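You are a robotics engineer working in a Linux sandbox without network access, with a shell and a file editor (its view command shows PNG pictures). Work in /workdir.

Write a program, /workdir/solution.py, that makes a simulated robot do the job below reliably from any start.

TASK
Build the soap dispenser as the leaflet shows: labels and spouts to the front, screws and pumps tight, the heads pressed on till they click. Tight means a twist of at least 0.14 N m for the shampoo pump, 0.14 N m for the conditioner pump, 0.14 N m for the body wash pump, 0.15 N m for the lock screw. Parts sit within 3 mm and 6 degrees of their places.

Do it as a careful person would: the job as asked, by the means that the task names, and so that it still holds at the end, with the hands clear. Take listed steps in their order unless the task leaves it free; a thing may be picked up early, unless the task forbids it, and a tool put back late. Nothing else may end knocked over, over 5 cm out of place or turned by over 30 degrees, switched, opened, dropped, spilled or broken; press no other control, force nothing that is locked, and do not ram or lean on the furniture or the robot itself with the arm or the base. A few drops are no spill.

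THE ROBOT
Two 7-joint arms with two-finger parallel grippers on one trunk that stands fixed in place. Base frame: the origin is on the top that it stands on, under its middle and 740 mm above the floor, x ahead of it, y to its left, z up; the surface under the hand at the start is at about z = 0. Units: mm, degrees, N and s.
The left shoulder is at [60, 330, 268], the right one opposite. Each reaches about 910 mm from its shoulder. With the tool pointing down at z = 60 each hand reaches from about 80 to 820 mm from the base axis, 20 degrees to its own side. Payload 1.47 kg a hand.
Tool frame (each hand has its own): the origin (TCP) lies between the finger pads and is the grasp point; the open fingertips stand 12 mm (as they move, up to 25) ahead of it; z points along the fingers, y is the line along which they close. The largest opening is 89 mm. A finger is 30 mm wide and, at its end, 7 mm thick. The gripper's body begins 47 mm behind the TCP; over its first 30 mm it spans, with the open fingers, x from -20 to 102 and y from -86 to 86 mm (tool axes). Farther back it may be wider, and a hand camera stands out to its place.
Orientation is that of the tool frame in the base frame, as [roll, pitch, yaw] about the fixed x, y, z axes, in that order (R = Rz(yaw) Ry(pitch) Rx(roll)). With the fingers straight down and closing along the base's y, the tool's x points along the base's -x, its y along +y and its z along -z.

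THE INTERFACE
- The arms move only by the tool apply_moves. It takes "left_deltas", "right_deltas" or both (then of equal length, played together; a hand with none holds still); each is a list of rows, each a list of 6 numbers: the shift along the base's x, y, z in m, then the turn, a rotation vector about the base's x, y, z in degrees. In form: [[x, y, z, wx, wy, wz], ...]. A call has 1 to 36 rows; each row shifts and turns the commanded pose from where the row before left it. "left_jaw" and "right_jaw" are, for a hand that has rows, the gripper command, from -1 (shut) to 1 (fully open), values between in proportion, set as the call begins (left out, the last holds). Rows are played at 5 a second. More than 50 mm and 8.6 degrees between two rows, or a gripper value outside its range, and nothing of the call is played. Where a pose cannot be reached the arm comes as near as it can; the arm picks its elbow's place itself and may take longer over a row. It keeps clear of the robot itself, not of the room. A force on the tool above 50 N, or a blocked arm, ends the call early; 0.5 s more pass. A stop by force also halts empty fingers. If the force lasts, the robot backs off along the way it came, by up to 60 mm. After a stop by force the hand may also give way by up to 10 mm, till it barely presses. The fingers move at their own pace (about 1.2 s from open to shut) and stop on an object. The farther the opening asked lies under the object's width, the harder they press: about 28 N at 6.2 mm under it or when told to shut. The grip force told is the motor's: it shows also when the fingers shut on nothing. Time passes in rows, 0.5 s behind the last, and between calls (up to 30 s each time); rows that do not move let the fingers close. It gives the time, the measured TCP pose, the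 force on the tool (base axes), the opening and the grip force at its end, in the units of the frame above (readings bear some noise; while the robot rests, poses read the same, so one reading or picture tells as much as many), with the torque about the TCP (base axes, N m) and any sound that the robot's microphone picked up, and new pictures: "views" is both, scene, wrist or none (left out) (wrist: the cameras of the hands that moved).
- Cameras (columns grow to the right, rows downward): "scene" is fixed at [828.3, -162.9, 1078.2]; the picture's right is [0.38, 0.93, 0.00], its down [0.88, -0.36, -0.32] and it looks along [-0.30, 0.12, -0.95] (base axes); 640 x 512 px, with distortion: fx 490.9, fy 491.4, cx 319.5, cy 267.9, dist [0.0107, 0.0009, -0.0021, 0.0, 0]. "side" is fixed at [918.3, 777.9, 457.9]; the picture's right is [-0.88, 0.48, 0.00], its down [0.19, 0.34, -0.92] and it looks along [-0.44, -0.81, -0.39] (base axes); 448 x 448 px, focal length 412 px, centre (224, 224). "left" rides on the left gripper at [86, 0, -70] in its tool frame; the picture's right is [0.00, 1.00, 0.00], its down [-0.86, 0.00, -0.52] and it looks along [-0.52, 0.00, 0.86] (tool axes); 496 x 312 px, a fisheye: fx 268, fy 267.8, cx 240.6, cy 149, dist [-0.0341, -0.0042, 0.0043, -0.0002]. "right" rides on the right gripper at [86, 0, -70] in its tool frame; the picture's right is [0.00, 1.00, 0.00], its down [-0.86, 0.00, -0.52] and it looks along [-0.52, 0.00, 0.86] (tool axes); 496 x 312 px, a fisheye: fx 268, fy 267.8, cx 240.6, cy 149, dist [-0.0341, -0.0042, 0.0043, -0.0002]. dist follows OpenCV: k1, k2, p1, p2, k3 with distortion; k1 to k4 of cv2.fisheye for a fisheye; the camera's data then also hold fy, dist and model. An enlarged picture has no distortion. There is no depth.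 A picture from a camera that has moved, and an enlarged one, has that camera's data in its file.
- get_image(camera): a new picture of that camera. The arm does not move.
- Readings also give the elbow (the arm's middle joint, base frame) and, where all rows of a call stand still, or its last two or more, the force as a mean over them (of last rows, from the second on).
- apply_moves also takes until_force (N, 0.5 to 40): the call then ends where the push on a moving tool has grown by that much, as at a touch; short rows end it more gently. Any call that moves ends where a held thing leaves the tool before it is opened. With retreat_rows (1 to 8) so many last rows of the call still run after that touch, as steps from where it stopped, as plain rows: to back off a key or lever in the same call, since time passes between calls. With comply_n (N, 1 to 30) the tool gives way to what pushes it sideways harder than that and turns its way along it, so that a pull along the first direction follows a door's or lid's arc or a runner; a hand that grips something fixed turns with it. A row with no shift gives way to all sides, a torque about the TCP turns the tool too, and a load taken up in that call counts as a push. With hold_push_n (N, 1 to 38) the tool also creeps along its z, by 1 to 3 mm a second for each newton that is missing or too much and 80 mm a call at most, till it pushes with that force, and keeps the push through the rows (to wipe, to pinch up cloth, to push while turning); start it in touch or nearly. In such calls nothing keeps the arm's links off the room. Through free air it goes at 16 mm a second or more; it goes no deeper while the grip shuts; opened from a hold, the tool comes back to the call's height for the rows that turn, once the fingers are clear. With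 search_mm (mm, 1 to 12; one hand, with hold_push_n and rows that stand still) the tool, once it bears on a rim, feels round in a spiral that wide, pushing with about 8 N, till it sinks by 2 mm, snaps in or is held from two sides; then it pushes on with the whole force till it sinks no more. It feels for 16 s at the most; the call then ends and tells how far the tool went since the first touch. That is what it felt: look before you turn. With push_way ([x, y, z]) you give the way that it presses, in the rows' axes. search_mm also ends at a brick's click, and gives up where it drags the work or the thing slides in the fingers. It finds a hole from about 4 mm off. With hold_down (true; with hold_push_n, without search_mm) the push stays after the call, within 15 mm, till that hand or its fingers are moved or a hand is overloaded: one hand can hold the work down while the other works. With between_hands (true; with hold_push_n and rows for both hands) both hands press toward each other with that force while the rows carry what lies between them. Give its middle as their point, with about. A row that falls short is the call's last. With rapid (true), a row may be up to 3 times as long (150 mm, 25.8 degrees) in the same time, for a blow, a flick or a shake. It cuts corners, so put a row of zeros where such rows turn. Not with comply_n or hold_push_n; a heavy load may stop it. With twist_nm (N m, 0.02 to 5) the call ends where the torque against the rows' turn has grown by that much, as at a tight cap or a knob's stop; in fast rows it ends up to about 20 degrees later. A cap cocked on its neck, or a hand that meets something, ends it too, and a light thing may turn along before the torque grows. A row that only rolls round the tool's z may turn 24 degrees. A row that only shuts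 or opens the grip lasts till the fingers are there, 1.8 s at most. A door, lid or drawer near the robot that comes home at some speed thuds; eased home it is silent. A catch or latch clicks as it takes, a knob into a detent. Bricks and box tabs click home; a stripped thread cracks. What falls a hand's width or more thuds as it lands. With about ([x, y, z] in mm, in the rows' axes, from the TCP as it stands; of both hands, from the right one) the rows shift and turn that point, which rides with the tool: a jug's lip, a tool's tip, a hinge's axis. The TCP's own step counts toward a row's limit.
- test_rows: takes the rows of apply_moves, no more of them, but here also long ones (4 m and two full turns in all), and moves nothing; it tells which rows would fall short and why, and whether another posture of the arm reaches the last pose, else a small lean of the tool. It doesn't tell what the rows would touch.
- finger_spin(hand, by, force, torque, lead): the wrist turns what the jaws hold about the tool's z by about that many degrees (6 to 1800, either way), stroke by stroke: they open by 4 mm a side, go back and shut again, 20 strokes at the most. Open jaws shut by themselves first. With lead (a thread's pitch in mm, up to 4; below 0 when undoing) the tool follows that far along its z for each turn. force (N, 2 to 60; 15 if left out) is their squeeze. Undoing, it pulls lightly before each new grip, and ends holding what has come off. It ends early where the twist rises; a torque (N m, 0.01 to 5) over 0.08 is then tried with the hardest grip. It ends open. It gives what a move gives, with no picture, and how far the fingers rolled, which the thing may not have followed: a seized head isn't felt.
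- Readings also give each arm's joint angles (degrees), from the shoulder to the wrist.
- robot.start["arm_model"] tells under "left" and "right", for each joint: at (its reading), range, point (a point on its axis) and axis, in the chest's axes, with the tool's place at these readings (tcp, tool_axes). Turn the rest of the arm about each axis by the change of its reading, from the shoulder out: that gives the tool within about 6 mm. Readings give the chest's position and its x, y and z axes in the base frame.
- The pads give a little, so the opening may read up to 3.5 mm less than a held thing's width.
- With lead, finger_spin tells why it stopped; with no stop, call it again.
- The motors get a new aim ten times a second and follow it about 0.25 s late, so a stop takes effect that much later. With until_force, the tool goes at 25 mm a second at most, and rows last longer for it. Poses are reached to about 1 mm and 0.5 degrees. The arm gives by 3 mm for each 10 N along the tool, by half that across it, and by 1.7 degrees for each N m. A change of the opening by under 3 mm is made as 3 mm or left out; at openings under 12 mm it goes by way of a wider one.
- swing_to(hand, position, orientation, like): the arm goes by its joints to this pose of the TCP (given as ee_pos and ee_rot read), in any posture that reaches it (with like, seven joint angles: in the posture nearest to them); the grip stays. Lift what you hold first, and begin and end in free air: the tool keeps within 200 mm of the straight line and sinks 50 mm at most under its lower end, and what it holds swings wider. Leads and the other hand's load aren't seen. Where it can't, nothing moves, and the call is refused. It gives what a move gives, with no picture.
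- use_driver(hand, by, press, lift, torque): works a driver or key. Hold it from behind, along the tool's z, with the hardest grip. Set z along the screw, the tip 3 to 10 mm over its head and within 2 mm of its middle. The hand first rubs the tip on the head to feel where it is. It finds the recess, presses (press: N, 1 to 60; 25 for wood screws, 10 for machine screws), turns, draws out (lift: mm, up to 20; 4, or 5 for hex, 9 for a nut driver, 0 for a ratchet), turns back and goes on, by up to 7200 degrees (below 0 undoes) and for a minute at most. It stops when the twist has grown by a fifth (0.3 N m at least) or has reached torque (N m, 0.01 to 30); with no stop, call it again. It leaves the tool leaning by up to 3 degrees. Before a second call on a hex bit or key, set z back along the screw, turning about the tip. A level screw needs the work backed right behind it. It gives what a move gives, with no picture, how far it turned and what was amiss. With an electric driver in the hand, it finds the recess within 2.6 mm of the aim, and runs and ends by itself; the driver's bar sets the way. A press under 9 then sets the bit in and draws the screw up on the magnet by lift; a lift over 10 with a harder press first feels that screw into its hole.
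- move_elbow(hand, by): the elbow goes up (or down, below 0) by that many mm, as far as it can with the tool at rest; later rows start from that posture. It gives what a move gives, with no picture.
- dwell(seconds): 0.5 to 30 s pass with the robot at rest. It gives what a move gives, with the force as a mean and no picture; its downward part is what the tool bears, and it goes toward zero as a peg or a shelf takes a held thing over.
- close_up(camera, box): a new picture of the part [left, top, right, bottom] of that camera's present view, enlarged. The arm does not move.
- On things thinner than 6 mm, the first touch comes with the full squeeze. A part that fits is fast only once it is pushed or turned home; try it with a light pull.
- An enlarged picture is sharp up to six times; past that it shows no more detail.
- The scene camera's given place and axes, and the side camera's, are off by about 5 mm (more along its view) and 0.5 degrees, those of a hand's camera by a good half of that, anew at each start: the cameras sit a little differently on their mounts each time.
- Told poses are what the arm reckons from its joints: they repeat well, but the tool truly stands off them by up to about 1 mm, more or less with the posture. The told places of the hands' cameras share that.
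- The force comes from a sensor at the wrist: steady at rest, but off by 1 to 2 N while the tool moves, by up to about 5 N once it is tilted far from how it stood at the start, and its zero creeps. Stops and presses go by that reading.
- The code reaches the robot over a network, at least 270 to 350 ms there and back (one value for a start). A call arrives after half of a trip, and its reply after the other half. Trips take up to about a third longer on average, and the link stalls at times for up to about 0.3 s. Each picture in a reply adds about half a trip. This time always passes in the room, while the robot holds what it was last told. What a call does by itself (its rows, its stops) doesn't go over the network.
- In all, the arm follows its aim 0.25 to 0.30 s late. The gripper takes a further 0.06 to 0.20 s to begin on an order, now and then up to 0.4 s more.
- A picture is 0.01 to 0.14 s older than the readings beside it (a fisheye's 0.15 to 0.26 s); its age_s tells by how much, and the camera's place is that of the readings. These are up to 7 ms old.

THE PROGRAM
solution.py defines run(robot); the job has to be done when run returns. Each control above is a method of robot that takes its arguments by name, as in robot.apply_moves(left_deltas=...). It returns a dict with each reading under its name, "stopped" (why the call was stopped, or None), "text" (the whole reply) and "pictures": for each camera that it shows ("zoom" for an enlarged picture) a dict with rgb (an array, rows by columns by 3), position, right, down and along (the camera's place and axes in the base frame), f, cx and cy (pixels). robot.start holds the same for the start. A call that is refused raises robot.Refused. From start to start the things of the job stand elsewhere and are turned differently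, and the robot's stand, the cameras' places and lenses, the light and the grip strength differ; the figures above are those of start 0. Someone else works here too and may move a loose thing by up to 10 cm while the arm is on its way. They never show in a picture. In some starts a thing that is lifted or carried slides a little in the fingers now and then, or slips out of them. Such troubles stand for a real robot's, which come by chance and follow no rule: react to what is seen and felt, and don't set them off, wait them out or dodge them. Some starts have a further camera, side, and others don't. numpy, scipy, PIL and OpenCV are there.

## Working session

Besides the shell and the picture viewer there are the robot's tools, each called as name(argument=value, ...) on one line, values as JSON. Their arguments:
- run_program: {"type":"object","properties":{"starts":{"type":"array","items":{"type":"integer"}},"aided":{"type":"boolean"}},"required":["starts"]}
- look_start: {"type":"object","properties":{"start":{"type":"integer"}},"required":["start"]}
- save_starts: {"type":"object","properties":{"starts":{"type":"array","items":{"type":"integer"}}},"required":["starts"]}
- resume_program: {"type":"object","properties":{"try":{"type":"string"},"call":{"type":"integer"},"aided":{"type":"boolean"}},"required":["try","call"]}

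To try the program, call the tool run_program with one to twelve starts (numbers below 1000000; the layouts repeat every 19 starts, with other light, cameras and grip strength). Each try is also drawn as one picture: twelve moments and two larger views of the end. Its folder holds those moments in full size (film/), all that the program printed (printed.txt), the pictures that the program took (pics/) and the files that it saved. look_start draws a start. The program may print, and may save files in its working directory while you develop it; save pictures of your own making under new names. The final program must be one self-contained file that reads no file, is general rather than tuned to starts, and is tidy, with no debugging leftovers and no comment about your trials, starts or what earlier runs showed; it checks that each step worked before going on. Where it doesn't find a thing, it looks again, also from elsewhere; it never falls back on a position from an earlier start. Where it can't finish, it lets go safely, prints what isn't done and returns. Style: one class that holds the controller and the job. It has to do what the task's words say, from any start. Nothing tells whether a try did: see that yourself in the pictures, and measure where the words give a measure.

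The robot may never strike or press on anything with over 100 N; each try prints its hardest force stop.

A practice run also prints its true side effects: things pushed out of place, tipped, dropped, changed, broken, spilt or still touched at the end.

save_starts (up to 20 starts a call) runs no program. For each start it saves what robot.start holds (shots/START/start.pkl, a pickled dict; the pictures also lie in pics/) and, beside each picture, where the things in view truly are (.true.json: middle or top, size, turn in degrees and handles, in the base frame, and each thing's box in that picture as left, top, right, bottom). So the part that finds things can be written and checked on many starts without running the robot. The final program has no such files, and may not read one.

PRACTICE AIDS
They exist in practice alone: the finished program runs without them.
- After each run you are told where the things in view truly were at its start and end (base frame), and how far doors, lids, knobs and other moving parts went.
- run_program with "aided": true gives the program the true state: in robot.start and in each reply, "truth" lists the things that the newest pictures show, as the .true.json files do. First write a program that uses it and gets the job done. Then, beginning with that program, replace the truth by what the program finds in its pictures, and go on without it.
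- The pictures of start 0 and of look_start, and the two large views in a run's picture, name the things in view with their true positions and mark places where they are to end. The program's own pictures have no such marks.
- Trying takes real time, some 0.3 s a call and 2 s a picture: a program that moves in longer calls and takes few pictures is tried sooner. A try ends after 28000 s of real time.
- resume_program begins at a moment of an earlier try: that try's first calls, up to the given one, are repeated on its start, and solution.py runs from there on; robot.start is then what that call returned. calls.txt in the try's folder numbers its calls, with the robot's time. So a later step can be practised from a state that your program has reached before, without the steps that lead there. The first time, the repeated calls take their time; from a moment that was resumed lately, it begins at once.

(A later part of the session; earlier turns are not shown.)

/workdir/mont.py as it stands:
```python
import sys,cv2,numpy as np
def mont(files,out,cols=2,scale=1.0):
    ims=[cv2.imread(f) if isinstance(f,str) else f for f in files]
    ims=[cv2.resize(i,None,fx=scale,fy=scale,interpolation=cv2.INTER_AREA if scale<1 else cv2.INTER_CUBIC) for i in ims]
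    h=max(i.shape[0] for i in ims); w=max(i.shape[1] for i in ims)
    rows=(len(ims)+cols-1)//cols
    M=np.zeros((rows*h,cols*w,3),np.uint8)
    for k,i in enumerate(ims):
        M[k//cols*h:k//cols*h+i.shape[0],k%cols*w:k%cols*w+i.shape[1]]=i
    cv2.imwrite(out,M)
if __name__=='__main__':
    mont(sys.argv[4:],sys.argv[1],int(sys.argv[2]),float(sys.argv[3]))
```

View /tmp/h226.png

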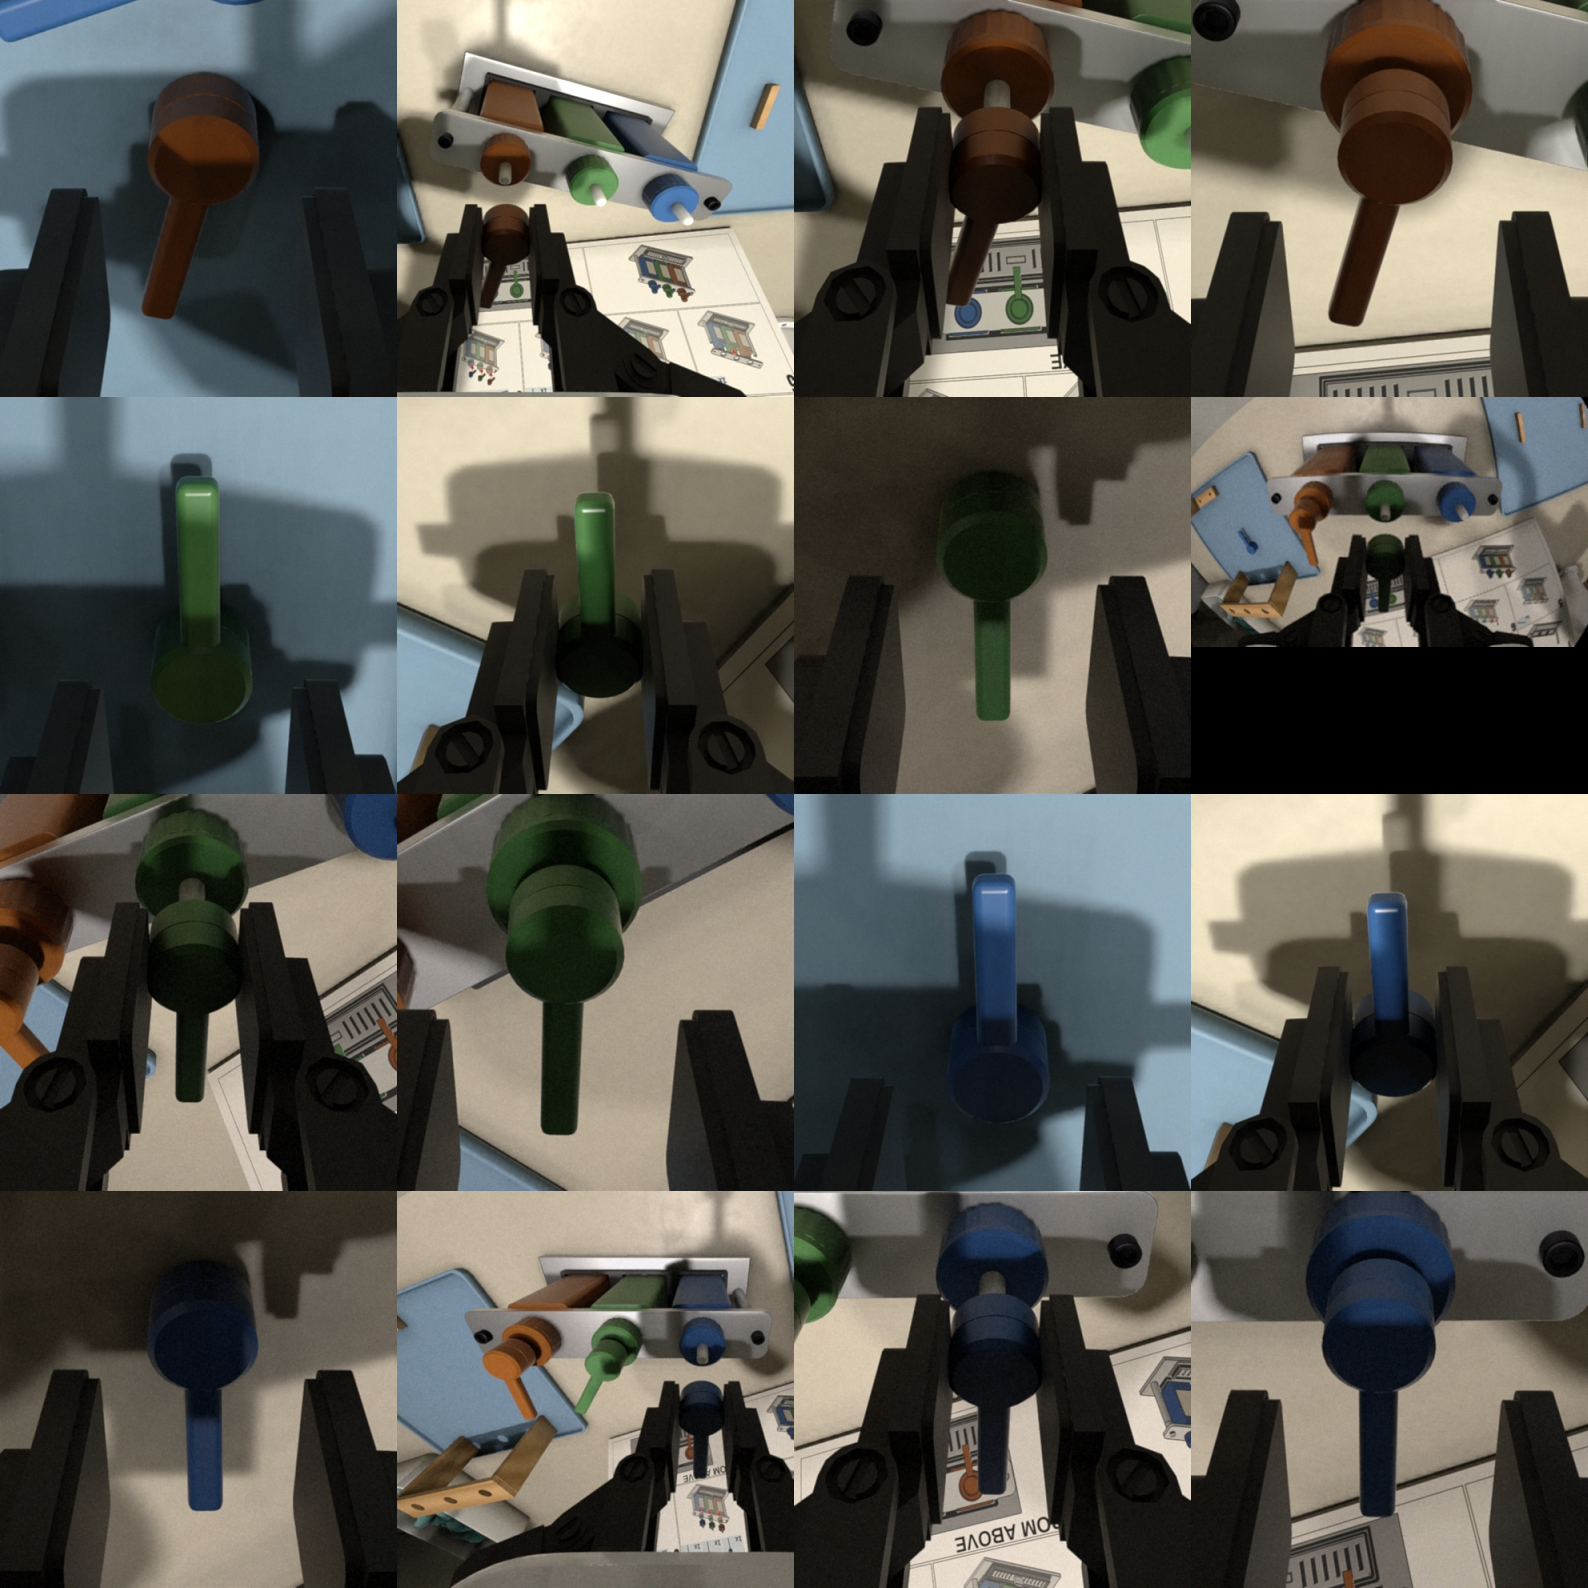

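```bash
cd /workdir; sed -n 112,140p runs/023_start227/calls.txt | tr '\n' ';'; ls runs/023_start227/pics/*.png | xargs -n1 basename | sed -n 38,56p | tr '\n' ' '; cat runs/023_start226/pics/597_right.json | tr -d '\n ' | cut -c1-700; echo; cat dev/vis.py | head -30; grep -l "slipped" runs/*/printed.txt | while read f; do echo $f $(grep -h "slipped out" $f | grep -v FAILED | cut -d: -f1 | tr '\n' ','); done
```

```text
112 344.2 s apply_moves;113 345.9 s apply_moves;114 350.5 s apply_moves;115 350.9 s close_up;116 355.9 s apply_moves;117 357.6 s apply_moves;118 357.9 s close_up;119 360.1 s apply_moves;120 363.3 s apply_moves;121 375.4 s apply_moves;122 377.4 s apply_moves;123 379.1 s apply_moves;124 379.4 s close_up;125 386.0 s apply_moves;126 386.4 s close_up;127 388.4 s apply_moves;128 390.0 s apply_moves;129 391.7 s apply_moves;130 393.6 s apply_moves;131 395.4 s apply_moves;132 400.4 s apply_moves;133 401.8 s dwell;134 403.8 s apply_moves;135 405.7 s apply_moves;136 410.1 s apply_moves;137 410.6 s close_up;138 411.1 s close_up;139 411.7 s close_up;140 442.2 s close_up;148_zoom.png 150_zoom.png 162_zoom.png 163_zoom.png 164_zoom.png 165_zoom.png 167_zoom.png 168_zoom.png 170_zoom.png 172_right.png 178_zoom.png 179_zoom.png 180_zoom.png 181_zoom.png 183_zoom.png 184_zoom.png 186_zoom.png 188_right.png 194_zoom.png {"position":[634.8,39.1,292.4],"right":[-0.3586,-0.9335,0.0006],"down":[-0.7982,0.3069,0.5183],"along":[-0.4841,0.1854,-0.8552],"f":268.0,"cx":240.6,"cy":149.0,"fy":267.8,"dist":[-0.0341,-0.0042,0.0043,-0.0002],"model":"fisheye","age_s":0.226}

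import sys,pickle,glob,time; sys.path.insert(0,'/workdir')
from mont import mont
for f in sorted(glob.glob('/workdir/src/[a-d]_*.py')): exec(compile(open(f).read(),f,'exec'))
np.set_printoptions(suppress=True,precision=2,linewidth=160)
def draw(view,items,gain=1.3,scale=1,others=()):
    im=(255*(np.clip(view['rgb'][...,::-1],0,255)/255.)**(1/gain)).astype(np.uint8).copy()
    if scale!=1: im=cv2.resize(im,None,fx=scale,fy=scale,interpolation=cv2.INTER_CUBIC)
    for model,pose in items:
        pts,px,n=visible_edges(view,model,pose,spacing(model),others)
        if not len(pts): continue
        o,t=nearest_edges(view,px,n,max(.45/grain(view,apply(pose,pts.mean(0))),1))
        for p,k in zip(px,t): cv2.circle(im,tuple(int(v) for v in((p+.5)*scale-.5)*16),14,(0,255,0) if k>.5 else(0,0,255),-1,cv2.LINE_AA,4)
    return im
def xyzw(p): return np.array([*p[:3,3],yaw_of(p),lean_of(p)])
def dims(groups,build,par,free,windows=(1,.7,.5,.4,.4,.3,.3),slack=(3,3,0,0,0,2)):
    """groups: list of [views,pose]; fits named dims + poses"""
    par=dict(par); slack=np.array(slack,float)
    for w in windows:
        A=[];b=[];W=[]; m=build(**par); st=spacing(m); n=len(free)+6*len(groups)
        for gi,(views,pose) in enumerate(groups):
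            for v in views:
                eye=apply(inv(pose),v['pose'][:3,3]); P,T,s=contour(m,eye,st); s[s]=in_sight(v,apply(pose,P[s]))
                pts,px,nn=visible_edges(v,m,pose,st)
                if len(pts)<5: continue
                win=max(w/grain(v,apply(pose,pts.mean(0))),1.5); o,t=nearest_edges(v,px,nn,win)
                R=np.zeros((len(pts),n)); R[:,len(free)+6*gi:len(free)+6*gi+6]=np.einsum('ni,nij->nj',nn,motion(v,pts,pose,pose))*slack
                for k,f in enumerate(free):
                    for e in(1e-4,-1e-4):
                        P2=contour(build(**{**par,f:par[f]+e}),eye,st)[0]
                        if len(P2)==len(P) and np.abs(P2-P).max()<.01: R[:,k]=((project(v,apply(pose,P2[s]))-px)*nn).sum(1)/e; break
runs/013_start43/printed.txt the drip grid,
runs/014_start59/printed.txt the second screw,
runs/014_start72/printed.txt the yoke,
runs/015_start85/printed.txt the drip pan,the drip grid,
runs/015_start86/printed.txt the drip grid,
runs/015_start93/printed.txt the orange flask,
runs/016_start106/printed.txt the orange flask,the green flask,
runs/016_start107/printed.txt the orange flask,the green flask,the blue flask,
runs/016_start110/printed.txt the green pump,
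runs/016_start95/printed.txt the orange flask,the green flask,the blue flask,
runs/016_start96/printed.txt the orange flask,the green flask,the blue flask,
runs/018_start142/printed.txt the yoke,
runs/018_start150/printed.txt the drip grid,the orange flask,
runs/018_start151/printed.txt the yoke,
runs/019_start157/printed.txt the yoke,
runs/019_start158/printed.txt the yoke,the yoke,
runs/021_start180/printed.txt the orange flask,
runs/022_start188/printed.txt the drip grid,
runs/022_start191/printed.txt the yoke,
runs/022_start195/printed.txt the yoke,the yoke,
runs/023_start227/printed.txt the yoke,
```

```bash
cd /workdir && for r in 018_start142 018_start151 019_start157 019_start158 022_start191 022_start195; do echo "== $r"; grep -n -B7 -m2 "^the yoke: the yoke slipped" runs/$r/printed.txt | cut -c1-210 | grep -v FAILED; done; echo; grep -h " slid " runs/0{15,18,19,21,22}_*/printed.txt | cut -c1-150 | head -30
```

```text
== 018_start142
1:the yoke: the yoke slipped out of the fingers
== 018_start151
1:the yoke: the yoke slipped out of the fingers
== 019_start157
1-the green flask: the green flask does not go into its place
2:the yoke: the yoke slipped out of the fingers
== 019_start158
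1:the yoke: the yoke slipped out of the fingers
2:the yoke: the yoke slipped out of the fingers
== 022_start191
1:the yoke: the yoke slipped out of the fingers
== 022_start195
1:the yoke: the yoke slipped out of the fingers
2:the yoke: the yoke slipped out of the fingers
```

```bash
cd /workdir && cat dev/harness.py; cat dev/t13.py | head -60
```

```text
# ================= development harness (not part of the final program)
import pickle, time, traceback, base64, zlib, os
np.set_printoptions(suppress=True, precision=2, linewidth=170)
def xyzw(p): return np.array([*p[:3,3],yaw_of(p),lean_of(p)])
def six(p): return np.array([*p[:3,3],*Rotation.from_matrix(p[:3,:3]).as_rotvec(degrees=True)])
def draw(view,items,gain=1.3,others=()):
    im=(255*(np.clip(view['rgb'][...,::-1],0,255)/255.)**(1/gain)).astype(np.uint8).copy()
    for model,pose in items:
        pts,px,n=visible_edges(view,model,pose,spacing(model),others)
        if not len(pts): continue
        o,t=nearest_edges(view,px,n,max(.45/grain(view,apply(pose,pts.mean(0))),1))
        for p,k in zip(px,t): cv2.circle(im,tuple(int(v) for v in p*16),14,(0,255,0) if k>.5 else(0,0,255),-1,cv2.LINE_AA,4)
    return im
def slim(v): return {k:x for k,x in v.items() if k not in('image','fields')}
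T0=time.time(); LOG=[]; FITS=[]; COUNT=[0]; LOUD=[False]
def log(*a):
    line=f'[{COUNT[0]} {time.time()-T0:.0f}] '+' '.join(str(x) for x in a); LOG.append(line)
    if LOUD[0]: print(line)
    open('log.txt','a').write(line+'\n')
_fit=fit; PEND=[]; SAVE=[True]
def fit(views,model,pose,spans,others=(),step=1.0,pivot=None):
    r=_fit(views,model,pose,spans,others,step,pivot)
    PEND.append((views,model,pose,spans,others,step,pivot,r)); return r
def flush(tag,pose=None):
    if not PEND: return
    views,model,start,spans,others,step,pivot,r=max(PEND,key=lambda p:p[7][1]) if pose is None else min(PEND,key=lambda p:np.abs(p[7][0]-pose).sum()); PEND.clear()
    k=len(FITS); FITS.append(dict(tag=tag,views=[slim(v) for v in views],model=[tuple(s) for s in model],start=start,spans=spans,others=[([tuple(s) for s in m],p) for m,p in others],step=step,pivot=pivot,pose=r[0],score=r[1],call=COUNT[0]))
    for v in FITS[-1]['views']: v['screens']=[([tuple(s) for s in m],p) for m,p in v['screens']]
    log(f'  fit{k}',tag,xyzw(r[0]),'d',six(inv(start)@r[0]),f'score {r[1]:.2f}')
    im=draw(views[-1],[(model,r[0])],others=others); cv2.putText(im,f'{k} c{COUNT[0]} {tag} {r[1]:.2f}',(3,14),0,.5,(0,255,255),1); cv2.imwrite(f'fit{k:03}.jpg',im)
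class TimeUp(BaseException): pass
class Dev(Builder):
    truth={}
    def call(self,control,**a):
        COUNT[0]+=1
        if self.state['t']>self.cap: self.cap=1e9; raise TimeUp()
        r=Builder.call(self,control,**a)
        for t in r.get('truth') or []:
            old=self.truth.get(t['name']); self.truth[t['name']]=t
            if t['name']!='lock screw' and old and np.abs(np.array(old['centre'])-t['centre']).max()>0.5 and 'tray' not in t['name'] and 'towel' not in t['name'] and 'leaflet' not in t['name']: log('      TRUE',t['name'],t['centre'],t['yaw'],'tilt',t['tilt'])
        sc=[(t['centre'],t['tilt']) for t in r.get('truth') or [] if t['name']=='lock screw']
        new=[x for x in sc if x not in self.truth.setdefault('screws',[])]
        if new: self.truth['screws']+=new; log('      TRUE screw',new)
        if control not in('get_image','close_up'):
            h='left' if any('left' in str(k) for k in list(a)+[a.get('hand')]) else 'right'
            opts={k:v for k,v in a.items() if 'deltas' not in k}
            extra={k:v for k,v in r.items() if k not in self.robot.start and k!='truth' and 'so far' not in k and 'mean force' not in k and 'joints allow' not in k and not k.startswith('stopped in') and not (control=='move_elbow' and 'out of reach' in k)}
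            if control=='test_rows': log('   ',r['text'][:600].replace('\n',' / '))
            else: log('   ',h[0],control if control!='apply_moves' else len(a[h+'_deltas']),opts or '',f"t{r['t']:.0f}",xyzw(self.reading(h))[:3],f'y{tool_yaw(self.reading(h)):.0f} l{180-lean_of(self.reading(h)):.1f}','F',np.array(r[h+'_wrist_force']),'T',np.array(r[h+'_torque']),'gap',r[h+'_finger_gap'],r[h+'_gripper_force'],'J',[round(j) for j in r[h+'_joint angles']],(r['stopped'] or '')[:18],extra or '')
            if control not in('apply_moves','test_rows','move_elbow') or (r['stopped'] and 'as much as was asked' not in r['stopped']): log('      TEXT',' / '.join(l for l in r['text'].split('\n') if not l.startswith(('left_','right_','chest','t:','left joints','right joints')))[:500])
        return r
    def note(self,what,*a):
        if what=='calibrated': log('mount',a[0],six(a[1]),'stand',xyzw(a[2]),np.round(a[3],2)); PEND.clear()
        elif what=='find':
            f=sorted(a[1],key=lambda x:-x[1]); log('find',a[0],xyzw(f[0][0]),np.array([x[1] for x in f[:4]])); PEND.clear()
        elif what in('inspect','examined'):
            p,x=a[-2:]; log(what,xyzw(p@shift(z=12*(what=='inspect'))),round(x,2)); flush(what,p)
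        elif what=='plan':
            name,(hand,hold),take,cost,start,goal,aside=a; t=start@hold.pose
            log('PLAN',name,hand,f'w{hold.width} take {take:.1f} lean {180-lean_of(t):.0f} wound {wrist_turn(hand,t):.0f} cost {cost:.1f}','ASIDE '+str(xyzw(goal)) if aside else '')
        elif what=='tip':
            v,key,x,y,c=a; log(f'tip {x:+.1f} {y:+.1f} c{c:.2f}'); best=key@shift(x,y); px=project(v,best[None,:3,3])[0]; k=300/(24/grain(v,best[:3,3]))
            A=np.array([[k,0,150-k*px[0]],[0,k,150-k*px[1]]]); im=(255*(np.clip(cv2.warpAffine(v['rgb'].astype(np.float32),A,(300,300),flags=cv2.INTER_CUBIC)[...,::-1],0,255)/255)**.6).astype(np.uint8).copy()
            an=np.radians(np.arange(30,390,60))
            for p in project(v,apply(best,np.column_stack([np.cos(an),np.sin(an),0*an])*2.85))@A[:,:2].T+A[:,2]: cv2.circle(im,tuple(int(x) for x in p),1,(0,0,255),-1)
            cv2.putText(im,f'c{COUNT[0]} {x:+.1f} {y:+.1f} {c:.2f}',(3,14),0,.5,(0,255,255),1); cv2.imwrite(f'tip{COUNT[0]:04}.jpg',im)
        elif what=='shove': log('SHOVE',a[:3],[xyzw(p) for p in a[3:] if p is not None])
        else: log(what,*[six(x) if getattr(x,'shape',0)==(4,4) else x for x in a])
        if what=='FAILED':
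            try: self.snap('failed',self.places['stand'][:3,3] if 'stand' in self.places else (500,0),250)
            except Exception as e: log('snap',e)
    def measure(self,views,name,spans):
        PEND.clear(); r=Builder.measure(self,views,name,spans); flush(name); return r
    def check_load(self,view,widely):
        PEND.clear(); Builder.check_load(self,view,widely); flush('held '+self.load.name,self.tools[self.load.hand]@self.load.grip)
    def face_front(self,name):
        Builder.face_front(self,name); flush('label'); log('front',xyzw(self.places[name]))
    cap=1e9
    def attempt(self,step,lost):
        log('STEP',step.what,f"t{self.state['t']:.0f}"); return Builder.attempt(self,step,lost)
    def only(self,*words):
        all_=list(Builder.steps(self)); self.steps=lambda:[s for s in all_ if any(w in s.what for w in words)]; self.build(); del self.steps
    def layout(self):
        t=[t for t in self.robot.start['truth'] if t['name']=='dispenser stand'][0]['centre']
        return min(STANDS,key=lambda k:np.linalg.norm(np.array(STANDS[k])-t[:2]))
    def snap(self,tag,centre,half=130):
        v=self.look('scene',((Solid(2*half,2*half,1,0,half),),shift(*centre[:2])),margin=0); cv2.imwrite(f'snap_{COUNT[0]}_{tag}.jpg',np.clip(v['rgb'][...,::-1],0,255).astype(np.uint8)); return v
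def guarded(f):
    def run(robot):
        try: f(robot)
        except TimeUp: log('TIME UP'); print('time up')
        except Exception: log(traceback.format_exc()); print(traceback.format_exc()[-900:])
        finally: pickle.dump(FITS,open('fits.pkl','wb'))
    return run
STANDS={0: [496.0, 10.0], 1: [492.0, 5.0], 2: [488.0, -3.0], 3: [449.0, 70.0], 4: [460.0, 23.0], 5: [478.0, -14.0], 6: [537.0, -1.0], 7: [503.0, -38.0], 8: [484.0, 55.0], 9: [561.0, 32.0], 10: [557.0, -82.0], 11: [539.0, 96.0], 12: [528.0, 6.0], 13: [551.0, 50.0], 14: [423.0, -34.0], 15: [525.0, -105.0], 16: [536.0, 51.0], 17: [537.0, 77.0], 18: [558.0, -124.0]}
class T12(Dev):
    fails=Counter(); case=None; locks=0
    CASES={0:('take',8,5),1:('take',4,-5),3:('stow',6,5),4:('second',8,-4),5:('stow',0,-3)}
    def spoil(self,when):
        c=self.CASES.get(self.case)
        if c and c[0]==when and self.load:
            self.case=None; hand=self.load.hand
            pads=flat(*apply(self.tools[hand],[0,0,fingertip(self.load.width)-5]),tool_yaw(self.tools[hand]))
            self.settle(shift(z=c[1])@stepped(self.held()[1],pads,(0,0,0,0,c[2],0))); log('SPOILED',c)
    def attempt(self,step,lost):
        try: ok=Dev.attempt(self,step,lost)
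        except Exception: log(traceback.format_exc()); log('GIVEN UP',step.what); print('CRASH',step.what); self.clear(); return True
        self.fails[step.what]+=not ok
        if self.fails[step.what]>=2 and not ok: log('GIVEN UP',step.what); print('GIVEN UP',step.what); self.clear(); return not self.load
        return ok
    def take(self,name,*a):
        Dev.take(self,name,*a)
        if name=='key': self.spoil('take')
    def stow_key(self): self.spoil('stow'); Dev.stow_key(self)
    def lock(self,name):
        y=lambda:[(t['centre'],t['yaw']) for t in self.state.get('truth') or [] if t['name']=='lock screw']
        self.locks+=1
        if self.locks==2: self.spoil('second')
        log('LOCK',name,y()); Dev.lock(self,name); log('LOCKED',y())
@guarded
def run(robot):
    b=T12(robot); b.cap=2150
    if 'truth' in robot.start: b.case=b.layout(); log('LAYOUT',b.case)
    b.build(); log('END',f"t{b.state['t']:.0f}"); b.snap('end',b.places['stand'][:3,3])
```

```bash
cd /workdir && for r in 018_start142 018_start151 019_start157 019_start158 022_start191 022_start195; do echo "== $r"; grep -B4 -A0 "FAILED the yoke the yoke slipped" runs/$r/log.txt | grep -v "TEXT" | sed -E "s/ T \[[^]]*\]//; s/ J \[[^]]*\]//" | cut -c1-190; grep -A12 "FAILED the yoke the yoke slipped" runs/$r/log.txt | grep "TRUE bottle yoke" | head -2; done; echo; grep -H "\] slid " runs/0{15,18,19,21,22}_*/log.txt | cut -c6-150 | head -40
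```

```text
== 018_start142
[136 1527]     r 4 {'until_force': 7} t388 [ 550.6 -265.2   60.7] y92 l0.0 F [ 0.4  0.  -1.7] gap 40.0 28.0  
[137 1539]       TRUE bottle yoke [558.0, -186.0, 17.0] 55.0 tilt 5
[137 1539]     r 21  t390 [ 550.8 -157.9  169.5] y46 l0.4 F [ 0.  -0.1 -0.3] gap 0.0 22.4 stopped in row 9 ( {'heard': 'thud'}
[137 1539] FAILED the yoke the yoke slipped out of the fingers
== 018_start151
[130 1484]     r 4 {'until_force': 7} t370 [ 538.7 -415.4   60. ] y270 l0.1 F [-0.3 -0.1 -0.8] gap 39.9 27.7  
[131 1501]       TRUE bottle yoke [516.0, -284.0, 16.0] 133.0 tilt 3
[131 1501]     r 21  t373 [ 544.  -246.3  170.1] y-23 l0.1 F [-0.3 -0.3 -0.5] gap 19.5 1.0 stopped in row 12  {'heard': 'thud'}
[131 1501] FAILED the yoke the yoke slipped out of the fingers
[132 1503]       TRUE bottle yoke [517.0, -284.0, 15.0] 133.0 tilt 2
== 019_start157
[111 2053]     r 4 {'until_force': 7} t383 [ 489.7 -330.4   59.3] y82 l0.2 F [-0.2 -0.2 -1.6] gap 40.0 28.2  
[112 2059]       TRUE bottle yoke [486.0, -330.0, 17.0] 83.0 tilt 0
[112 2059]     r 15  t385 [ 489.2 -328.1  162.7] y82 l0.2 F [-0.3 -0.4 -0.4] gap 0.0 13.1 stopped in row 4 ( 
[112 2059] FAILED the yoke the yoke slipped out of the fingers
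== 019_start158
[92 1645]       TRUE bottle yoke [417.0, -73.0, 3.0] 112.0 tilt 0
[92 1645]       TRUE drip pan [611.0, -342.0, 11.0] 85.0 tilt 0
[92 1645]     r 15  t305 [518.2 -16.1 195.3] y110 l0.1 F [ 0.6  0.8 -0.3] gap 0.0 22.3 stopped in row 12  
[92 1645] FAILED the yoke the yoke slipped out of the fingers
--
[109 1942]       TRUE shampoo flask [541.0, -65.0, 73.0] 110.0 tilt 1
[109 1942]       TRUE bottle yoke [445.0, -26.0, 6.0] 109.0 tilt 177
[109 1942]     l 10  t367 [518.2  -7.9 196.6] y-70 l0.4 F [-0.3  0.1 -0.7] gap 22.1 1.3 stopped in row 10  
[109 1942] FAILED the yoke the yoke slipped out of the fingers
[110 1944]       TRUE bottle yoke [444.0, -27.0, 3.0] 109.0 tilt 180
== 022_start191
[135 2216]     r 4 {'until_force': 7} t407 [ 492.6 -309.2   60.1] y89 l0.1 F [-0.8 -0.2 -1.3] gap 40.0 27.4  
[136 2223]       TRUE bottle yoke [494.0, -309.0, 17.0] 88.0 tilt 0
[136 2223]     r 14  t409 [ 491.2 -291.1  166.2] y91 l0.2 F [-0.7 -0.5  0.2] gap 0.0 3.5 stopped in row 4 ( 
[136 2223] FAILED the yoke the yoke slipped out of the fingers
== 022_start195
[139 2199]     r 4 {'until_force': 7} t412 [ 488.8 -329.    59.7] y83 l0.1 F [-0.2 -0.2 -1.2] gap 39.9 27.9  
[140 2211]       TRUE bottle yoke [471.0, -290.0, 11.0] 115.0 tilt 2
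[140 2211]     r 15  t414 [ 491.9 -222.9  190.3] y87 l0.1 F [ 0.1 -0.3  0. ] gap 0.0 22.9 stopped in row 7 ( 
[140 2211] FAILED the yoke the yoke slipped out of the fingers
--
[165 2532]     r 4 {'until_force': 7} t498 [ 470.4 -289.1   52.7] y-65 l2.0 F [-0.3 -0.4 -0.9] gap 39.9 27.4  
[166 2548]       TRUE bottle yoke [480.0, -188.0, 15.0] 174.0 tilt 1
[166 2548]     r 27  t502 [ 481.9 -173.8  169.5] y2 l1.1 F [-0.3 -0.1  0.1] gap 18.1 1.6 stopped in row 12  
[166 2548] FAILED the yoke the yoke slipped out of the fingers
[167 2551]       TRUE bottle yoke [482.0, -169.0, 9.0] 173.0 tilt 18

015_start85/log.txt:[168 1891] slid green flask [-0.37 -0.01 -2.33 -0.03  0.37  0.  ] 0.7434531925232177 0.8646413217709717
015_start85/log.txt:[171 1915] slid green flask [-0.4  -0.02 -2.18 -0.02  0.36  0.02] 0.7202797526970688 0.8791592570366683
015_start86/log.txt:[134 1476] slid blue flask [ 1.55  0.06 -5.27  0.1  -2.   -0.02] 0.6285209591864173 0.8470516533969774
015_start91/log.txt:[156 1537] slid yoke [-1.03  0.07 -1.57  0.    0.68  0.04] 0.7180571583096649 0.8780491483421662
015_start91/log.txt:[159 1555] slid yoke [-0.99  0.09 -1.44  0.01  0.64  0.05] 0.718579910024761 0.8882282905660237
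015_start93/log.txt:[54 755] slid grid [ 0.4   0.12 -2.21  0.03 -0.3  -0.12] 0.6389829673903026 0.7978642461641181
018_start135/log.txt:[136 1645] slid yoke [-1.53 -0.19 -2.69 -0.01  1.15 -0.15] 0.5717706943012496 0.9115606667712713
018_start136/log.txt:[96 1101] slid green flask [-1.26 -0.06 -1.03 -0.03 -0.03 -0.01] 0.636447639025823 0.7207100678065101
018_start140/log.txt:[135 1624] slid blue flask [-1.82 -0.16  0.81 -0.    0.39  0.05] 0.7972640401280638 0.8864862750204958
018_start141/log.txt:[107 1220] slid green flask [-2.78 -0.31  0.33 -0.03  1.15  0.05] 0.7540439347254819 0.846479085495146
018_start141/log.txt:[144 1687] slid yoke [-1.52  0.29 -2.48  0.    1.08  0.15] 0.5733801572730074 0.8181330975971612
018_start141/log.txt:[147 1715] slid yoke [-1.5   0.34 -2.39  0.02  1.02  0.18] 0.5785469123688076 0.8301231858718817
018_start142/log.txt:[100 1130] slid green flask [ 0.75 -0.16 -8.56 -0.12 -0.63  0.04] 0.6629321488863942 0.7918167379538574
018_start142/log.txt:[120 1355] slid blue flask [-2.78  0.53 -9.8   0.19  0.89 -0.09] 0.638260698773499 0.8576568920945012
018_start143/log.txt:[33 677] slid pan [-0.07 -0.02 -8.15 -0.02  0.19 -0.  ] 0.6306979594906208 0.7766554741835108
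018_start148/log.txt:[81 1021] slid orange flask [-1.72  0.38  0.87  0.06  0.25 -0.01] 0.7190000835715271 0.8657673619466253
018_start149/log.txt:[78 1020] slid orange flask [ 1.05  0.26 -1.48 -0.06  0.37  0.01] 0.6476870822331425 0.8150460507738199
018_start149/log.txt:[81 1045] slid orange flask [ 3.3   0.2   2.29  0.06 -2.49 -0.05] 0.6587418436425404 0.7488764755509328
018_start149/log.txt:[97 1420] slid orange flask [-0.54 -0.01 -2.75 -0.22  1.55 -0.02] 0.698043147821445 0.798393549688902
018_start150/log.txt:[322 3216] slid orange flask [ 1.97  0.46 -0.62  0.18 -1.15  0.02] 0.7599992871736035 0.8889385729151613
018_start150/log.txt:[647 7080] slid orange pump [-0.11 -0.03 -1.53  0.06 -0.56  0.  ] 0.6550290976728343 0.7494948492880832
018_start150/log.txt:[735 8813] slid orange head [-1.43 -0.05  1.41 -0.78  2.99 -0.15] 0.49584540098764096 0.7504726096543959
018_start150/log.txt:[738 8851] slid orange head [-1.64  0.34  1.62 -0.8   3.08 -0.37] 0.5353460904187376 0.7933751984648867
018_start151/log.txt:[34 660] slid pan [ 0.04 -0.08 -6.02  0.01 -0.16 -0.08] 0.5754973117092145 0.716991844254609
018_start151/log.txt:[75 995] slid orange flask [-2.13 -0.1  -1.55 -0.07  0.14 -0.05] 0.7137139975955641 0.8095696793852357
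019_start152/log.txt:[55 1077] slid green flask [ -0.87   0.17 -12.86   0.12   0.54  -0.02] 0.5647375858464646 0.8601223103248524
019_start153/log.txt:[40 985] slid orange flask [ 0.52 -0.01  1.43 -0.01 -0.59  0.04] 0.7224756100943669 0.8161434971113154
019_start153/log.txt:[58 1160] slid green flask [-0.54 -0.02  1.7   0.08  1.05 -0.06] 0.7231473759612412 0.8307916369316551
019_start157/log.txt:[75 1678] slid green flask [  1.22  -0.01 -14.41  -0.11  -1.27  -0.01] 0.5975544852568064 0.7874026930777827
019_start158/log.txt:[55 1229] slid blue flask [-0.78  0.02 -3.8  -0.    0.54 -0.02] 0.7187764729225736 0.8659572845643705
019_start163/log.txt:[38 1014] slid orange flask [  0.2    0.25 -19.66   0.26  -1.11  -0.01] 0.49968500665483484 0.6996196012443571
019_start165/log.txt:[56 1239] slid green flask [-0.42  0.09 -1.51 -0.08 -0.53  0.03] 0.5894429812759377 0.7069766206648831
019_start165/log.txt:[59 1277] slid green flask [-1.5   0.42 -3.62  0.18  0.55  0.01] 0.6682473742198654 0.8011746536456532
021_start178/log.txt:[39 953] slid pan [-0.05 -0.07 -4.23 -0.02  0.49 -0.03] 0.46905036737142064 0.7730209584721548
021_start178/log.txt:[57 1107] slid grid [-0.62 -0.36 -5.03 -0.07  0.25 -0.32] 0.4327565037728219 0.849785984596076
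021_start178/log.txt:[108 1524] slid green flask [ 2.81  0.37 -1.05  0.24 -2.4  -0.06] 0.6313587678051744 0.8318510343475888
021_start180/log.txt:[133 1911] slid green flask [-2.27  0.02 -2.74 -0.09  1.88  0.01] 0.7436801747456696 0.8283146300305755
021_start180/log.txt:[177 2695] slid orange flask [ 1.53  0.04 -0.13  0.03 -0.62 -0.01] 0.7090293479462465 0.8921560664971669
021_start181/log.txt:[34 828] slid pan [ 0.01 -0.05 -6.36  0.    0.74  0.01] 0.5339652862644216 0.7267465769684696
021_start181/log.txt:[136 1736] slid yoke [ 1.03  0.53  1.47  0.01 -0.54  0.18] 0.518277273266358 0.6952916893732816
```

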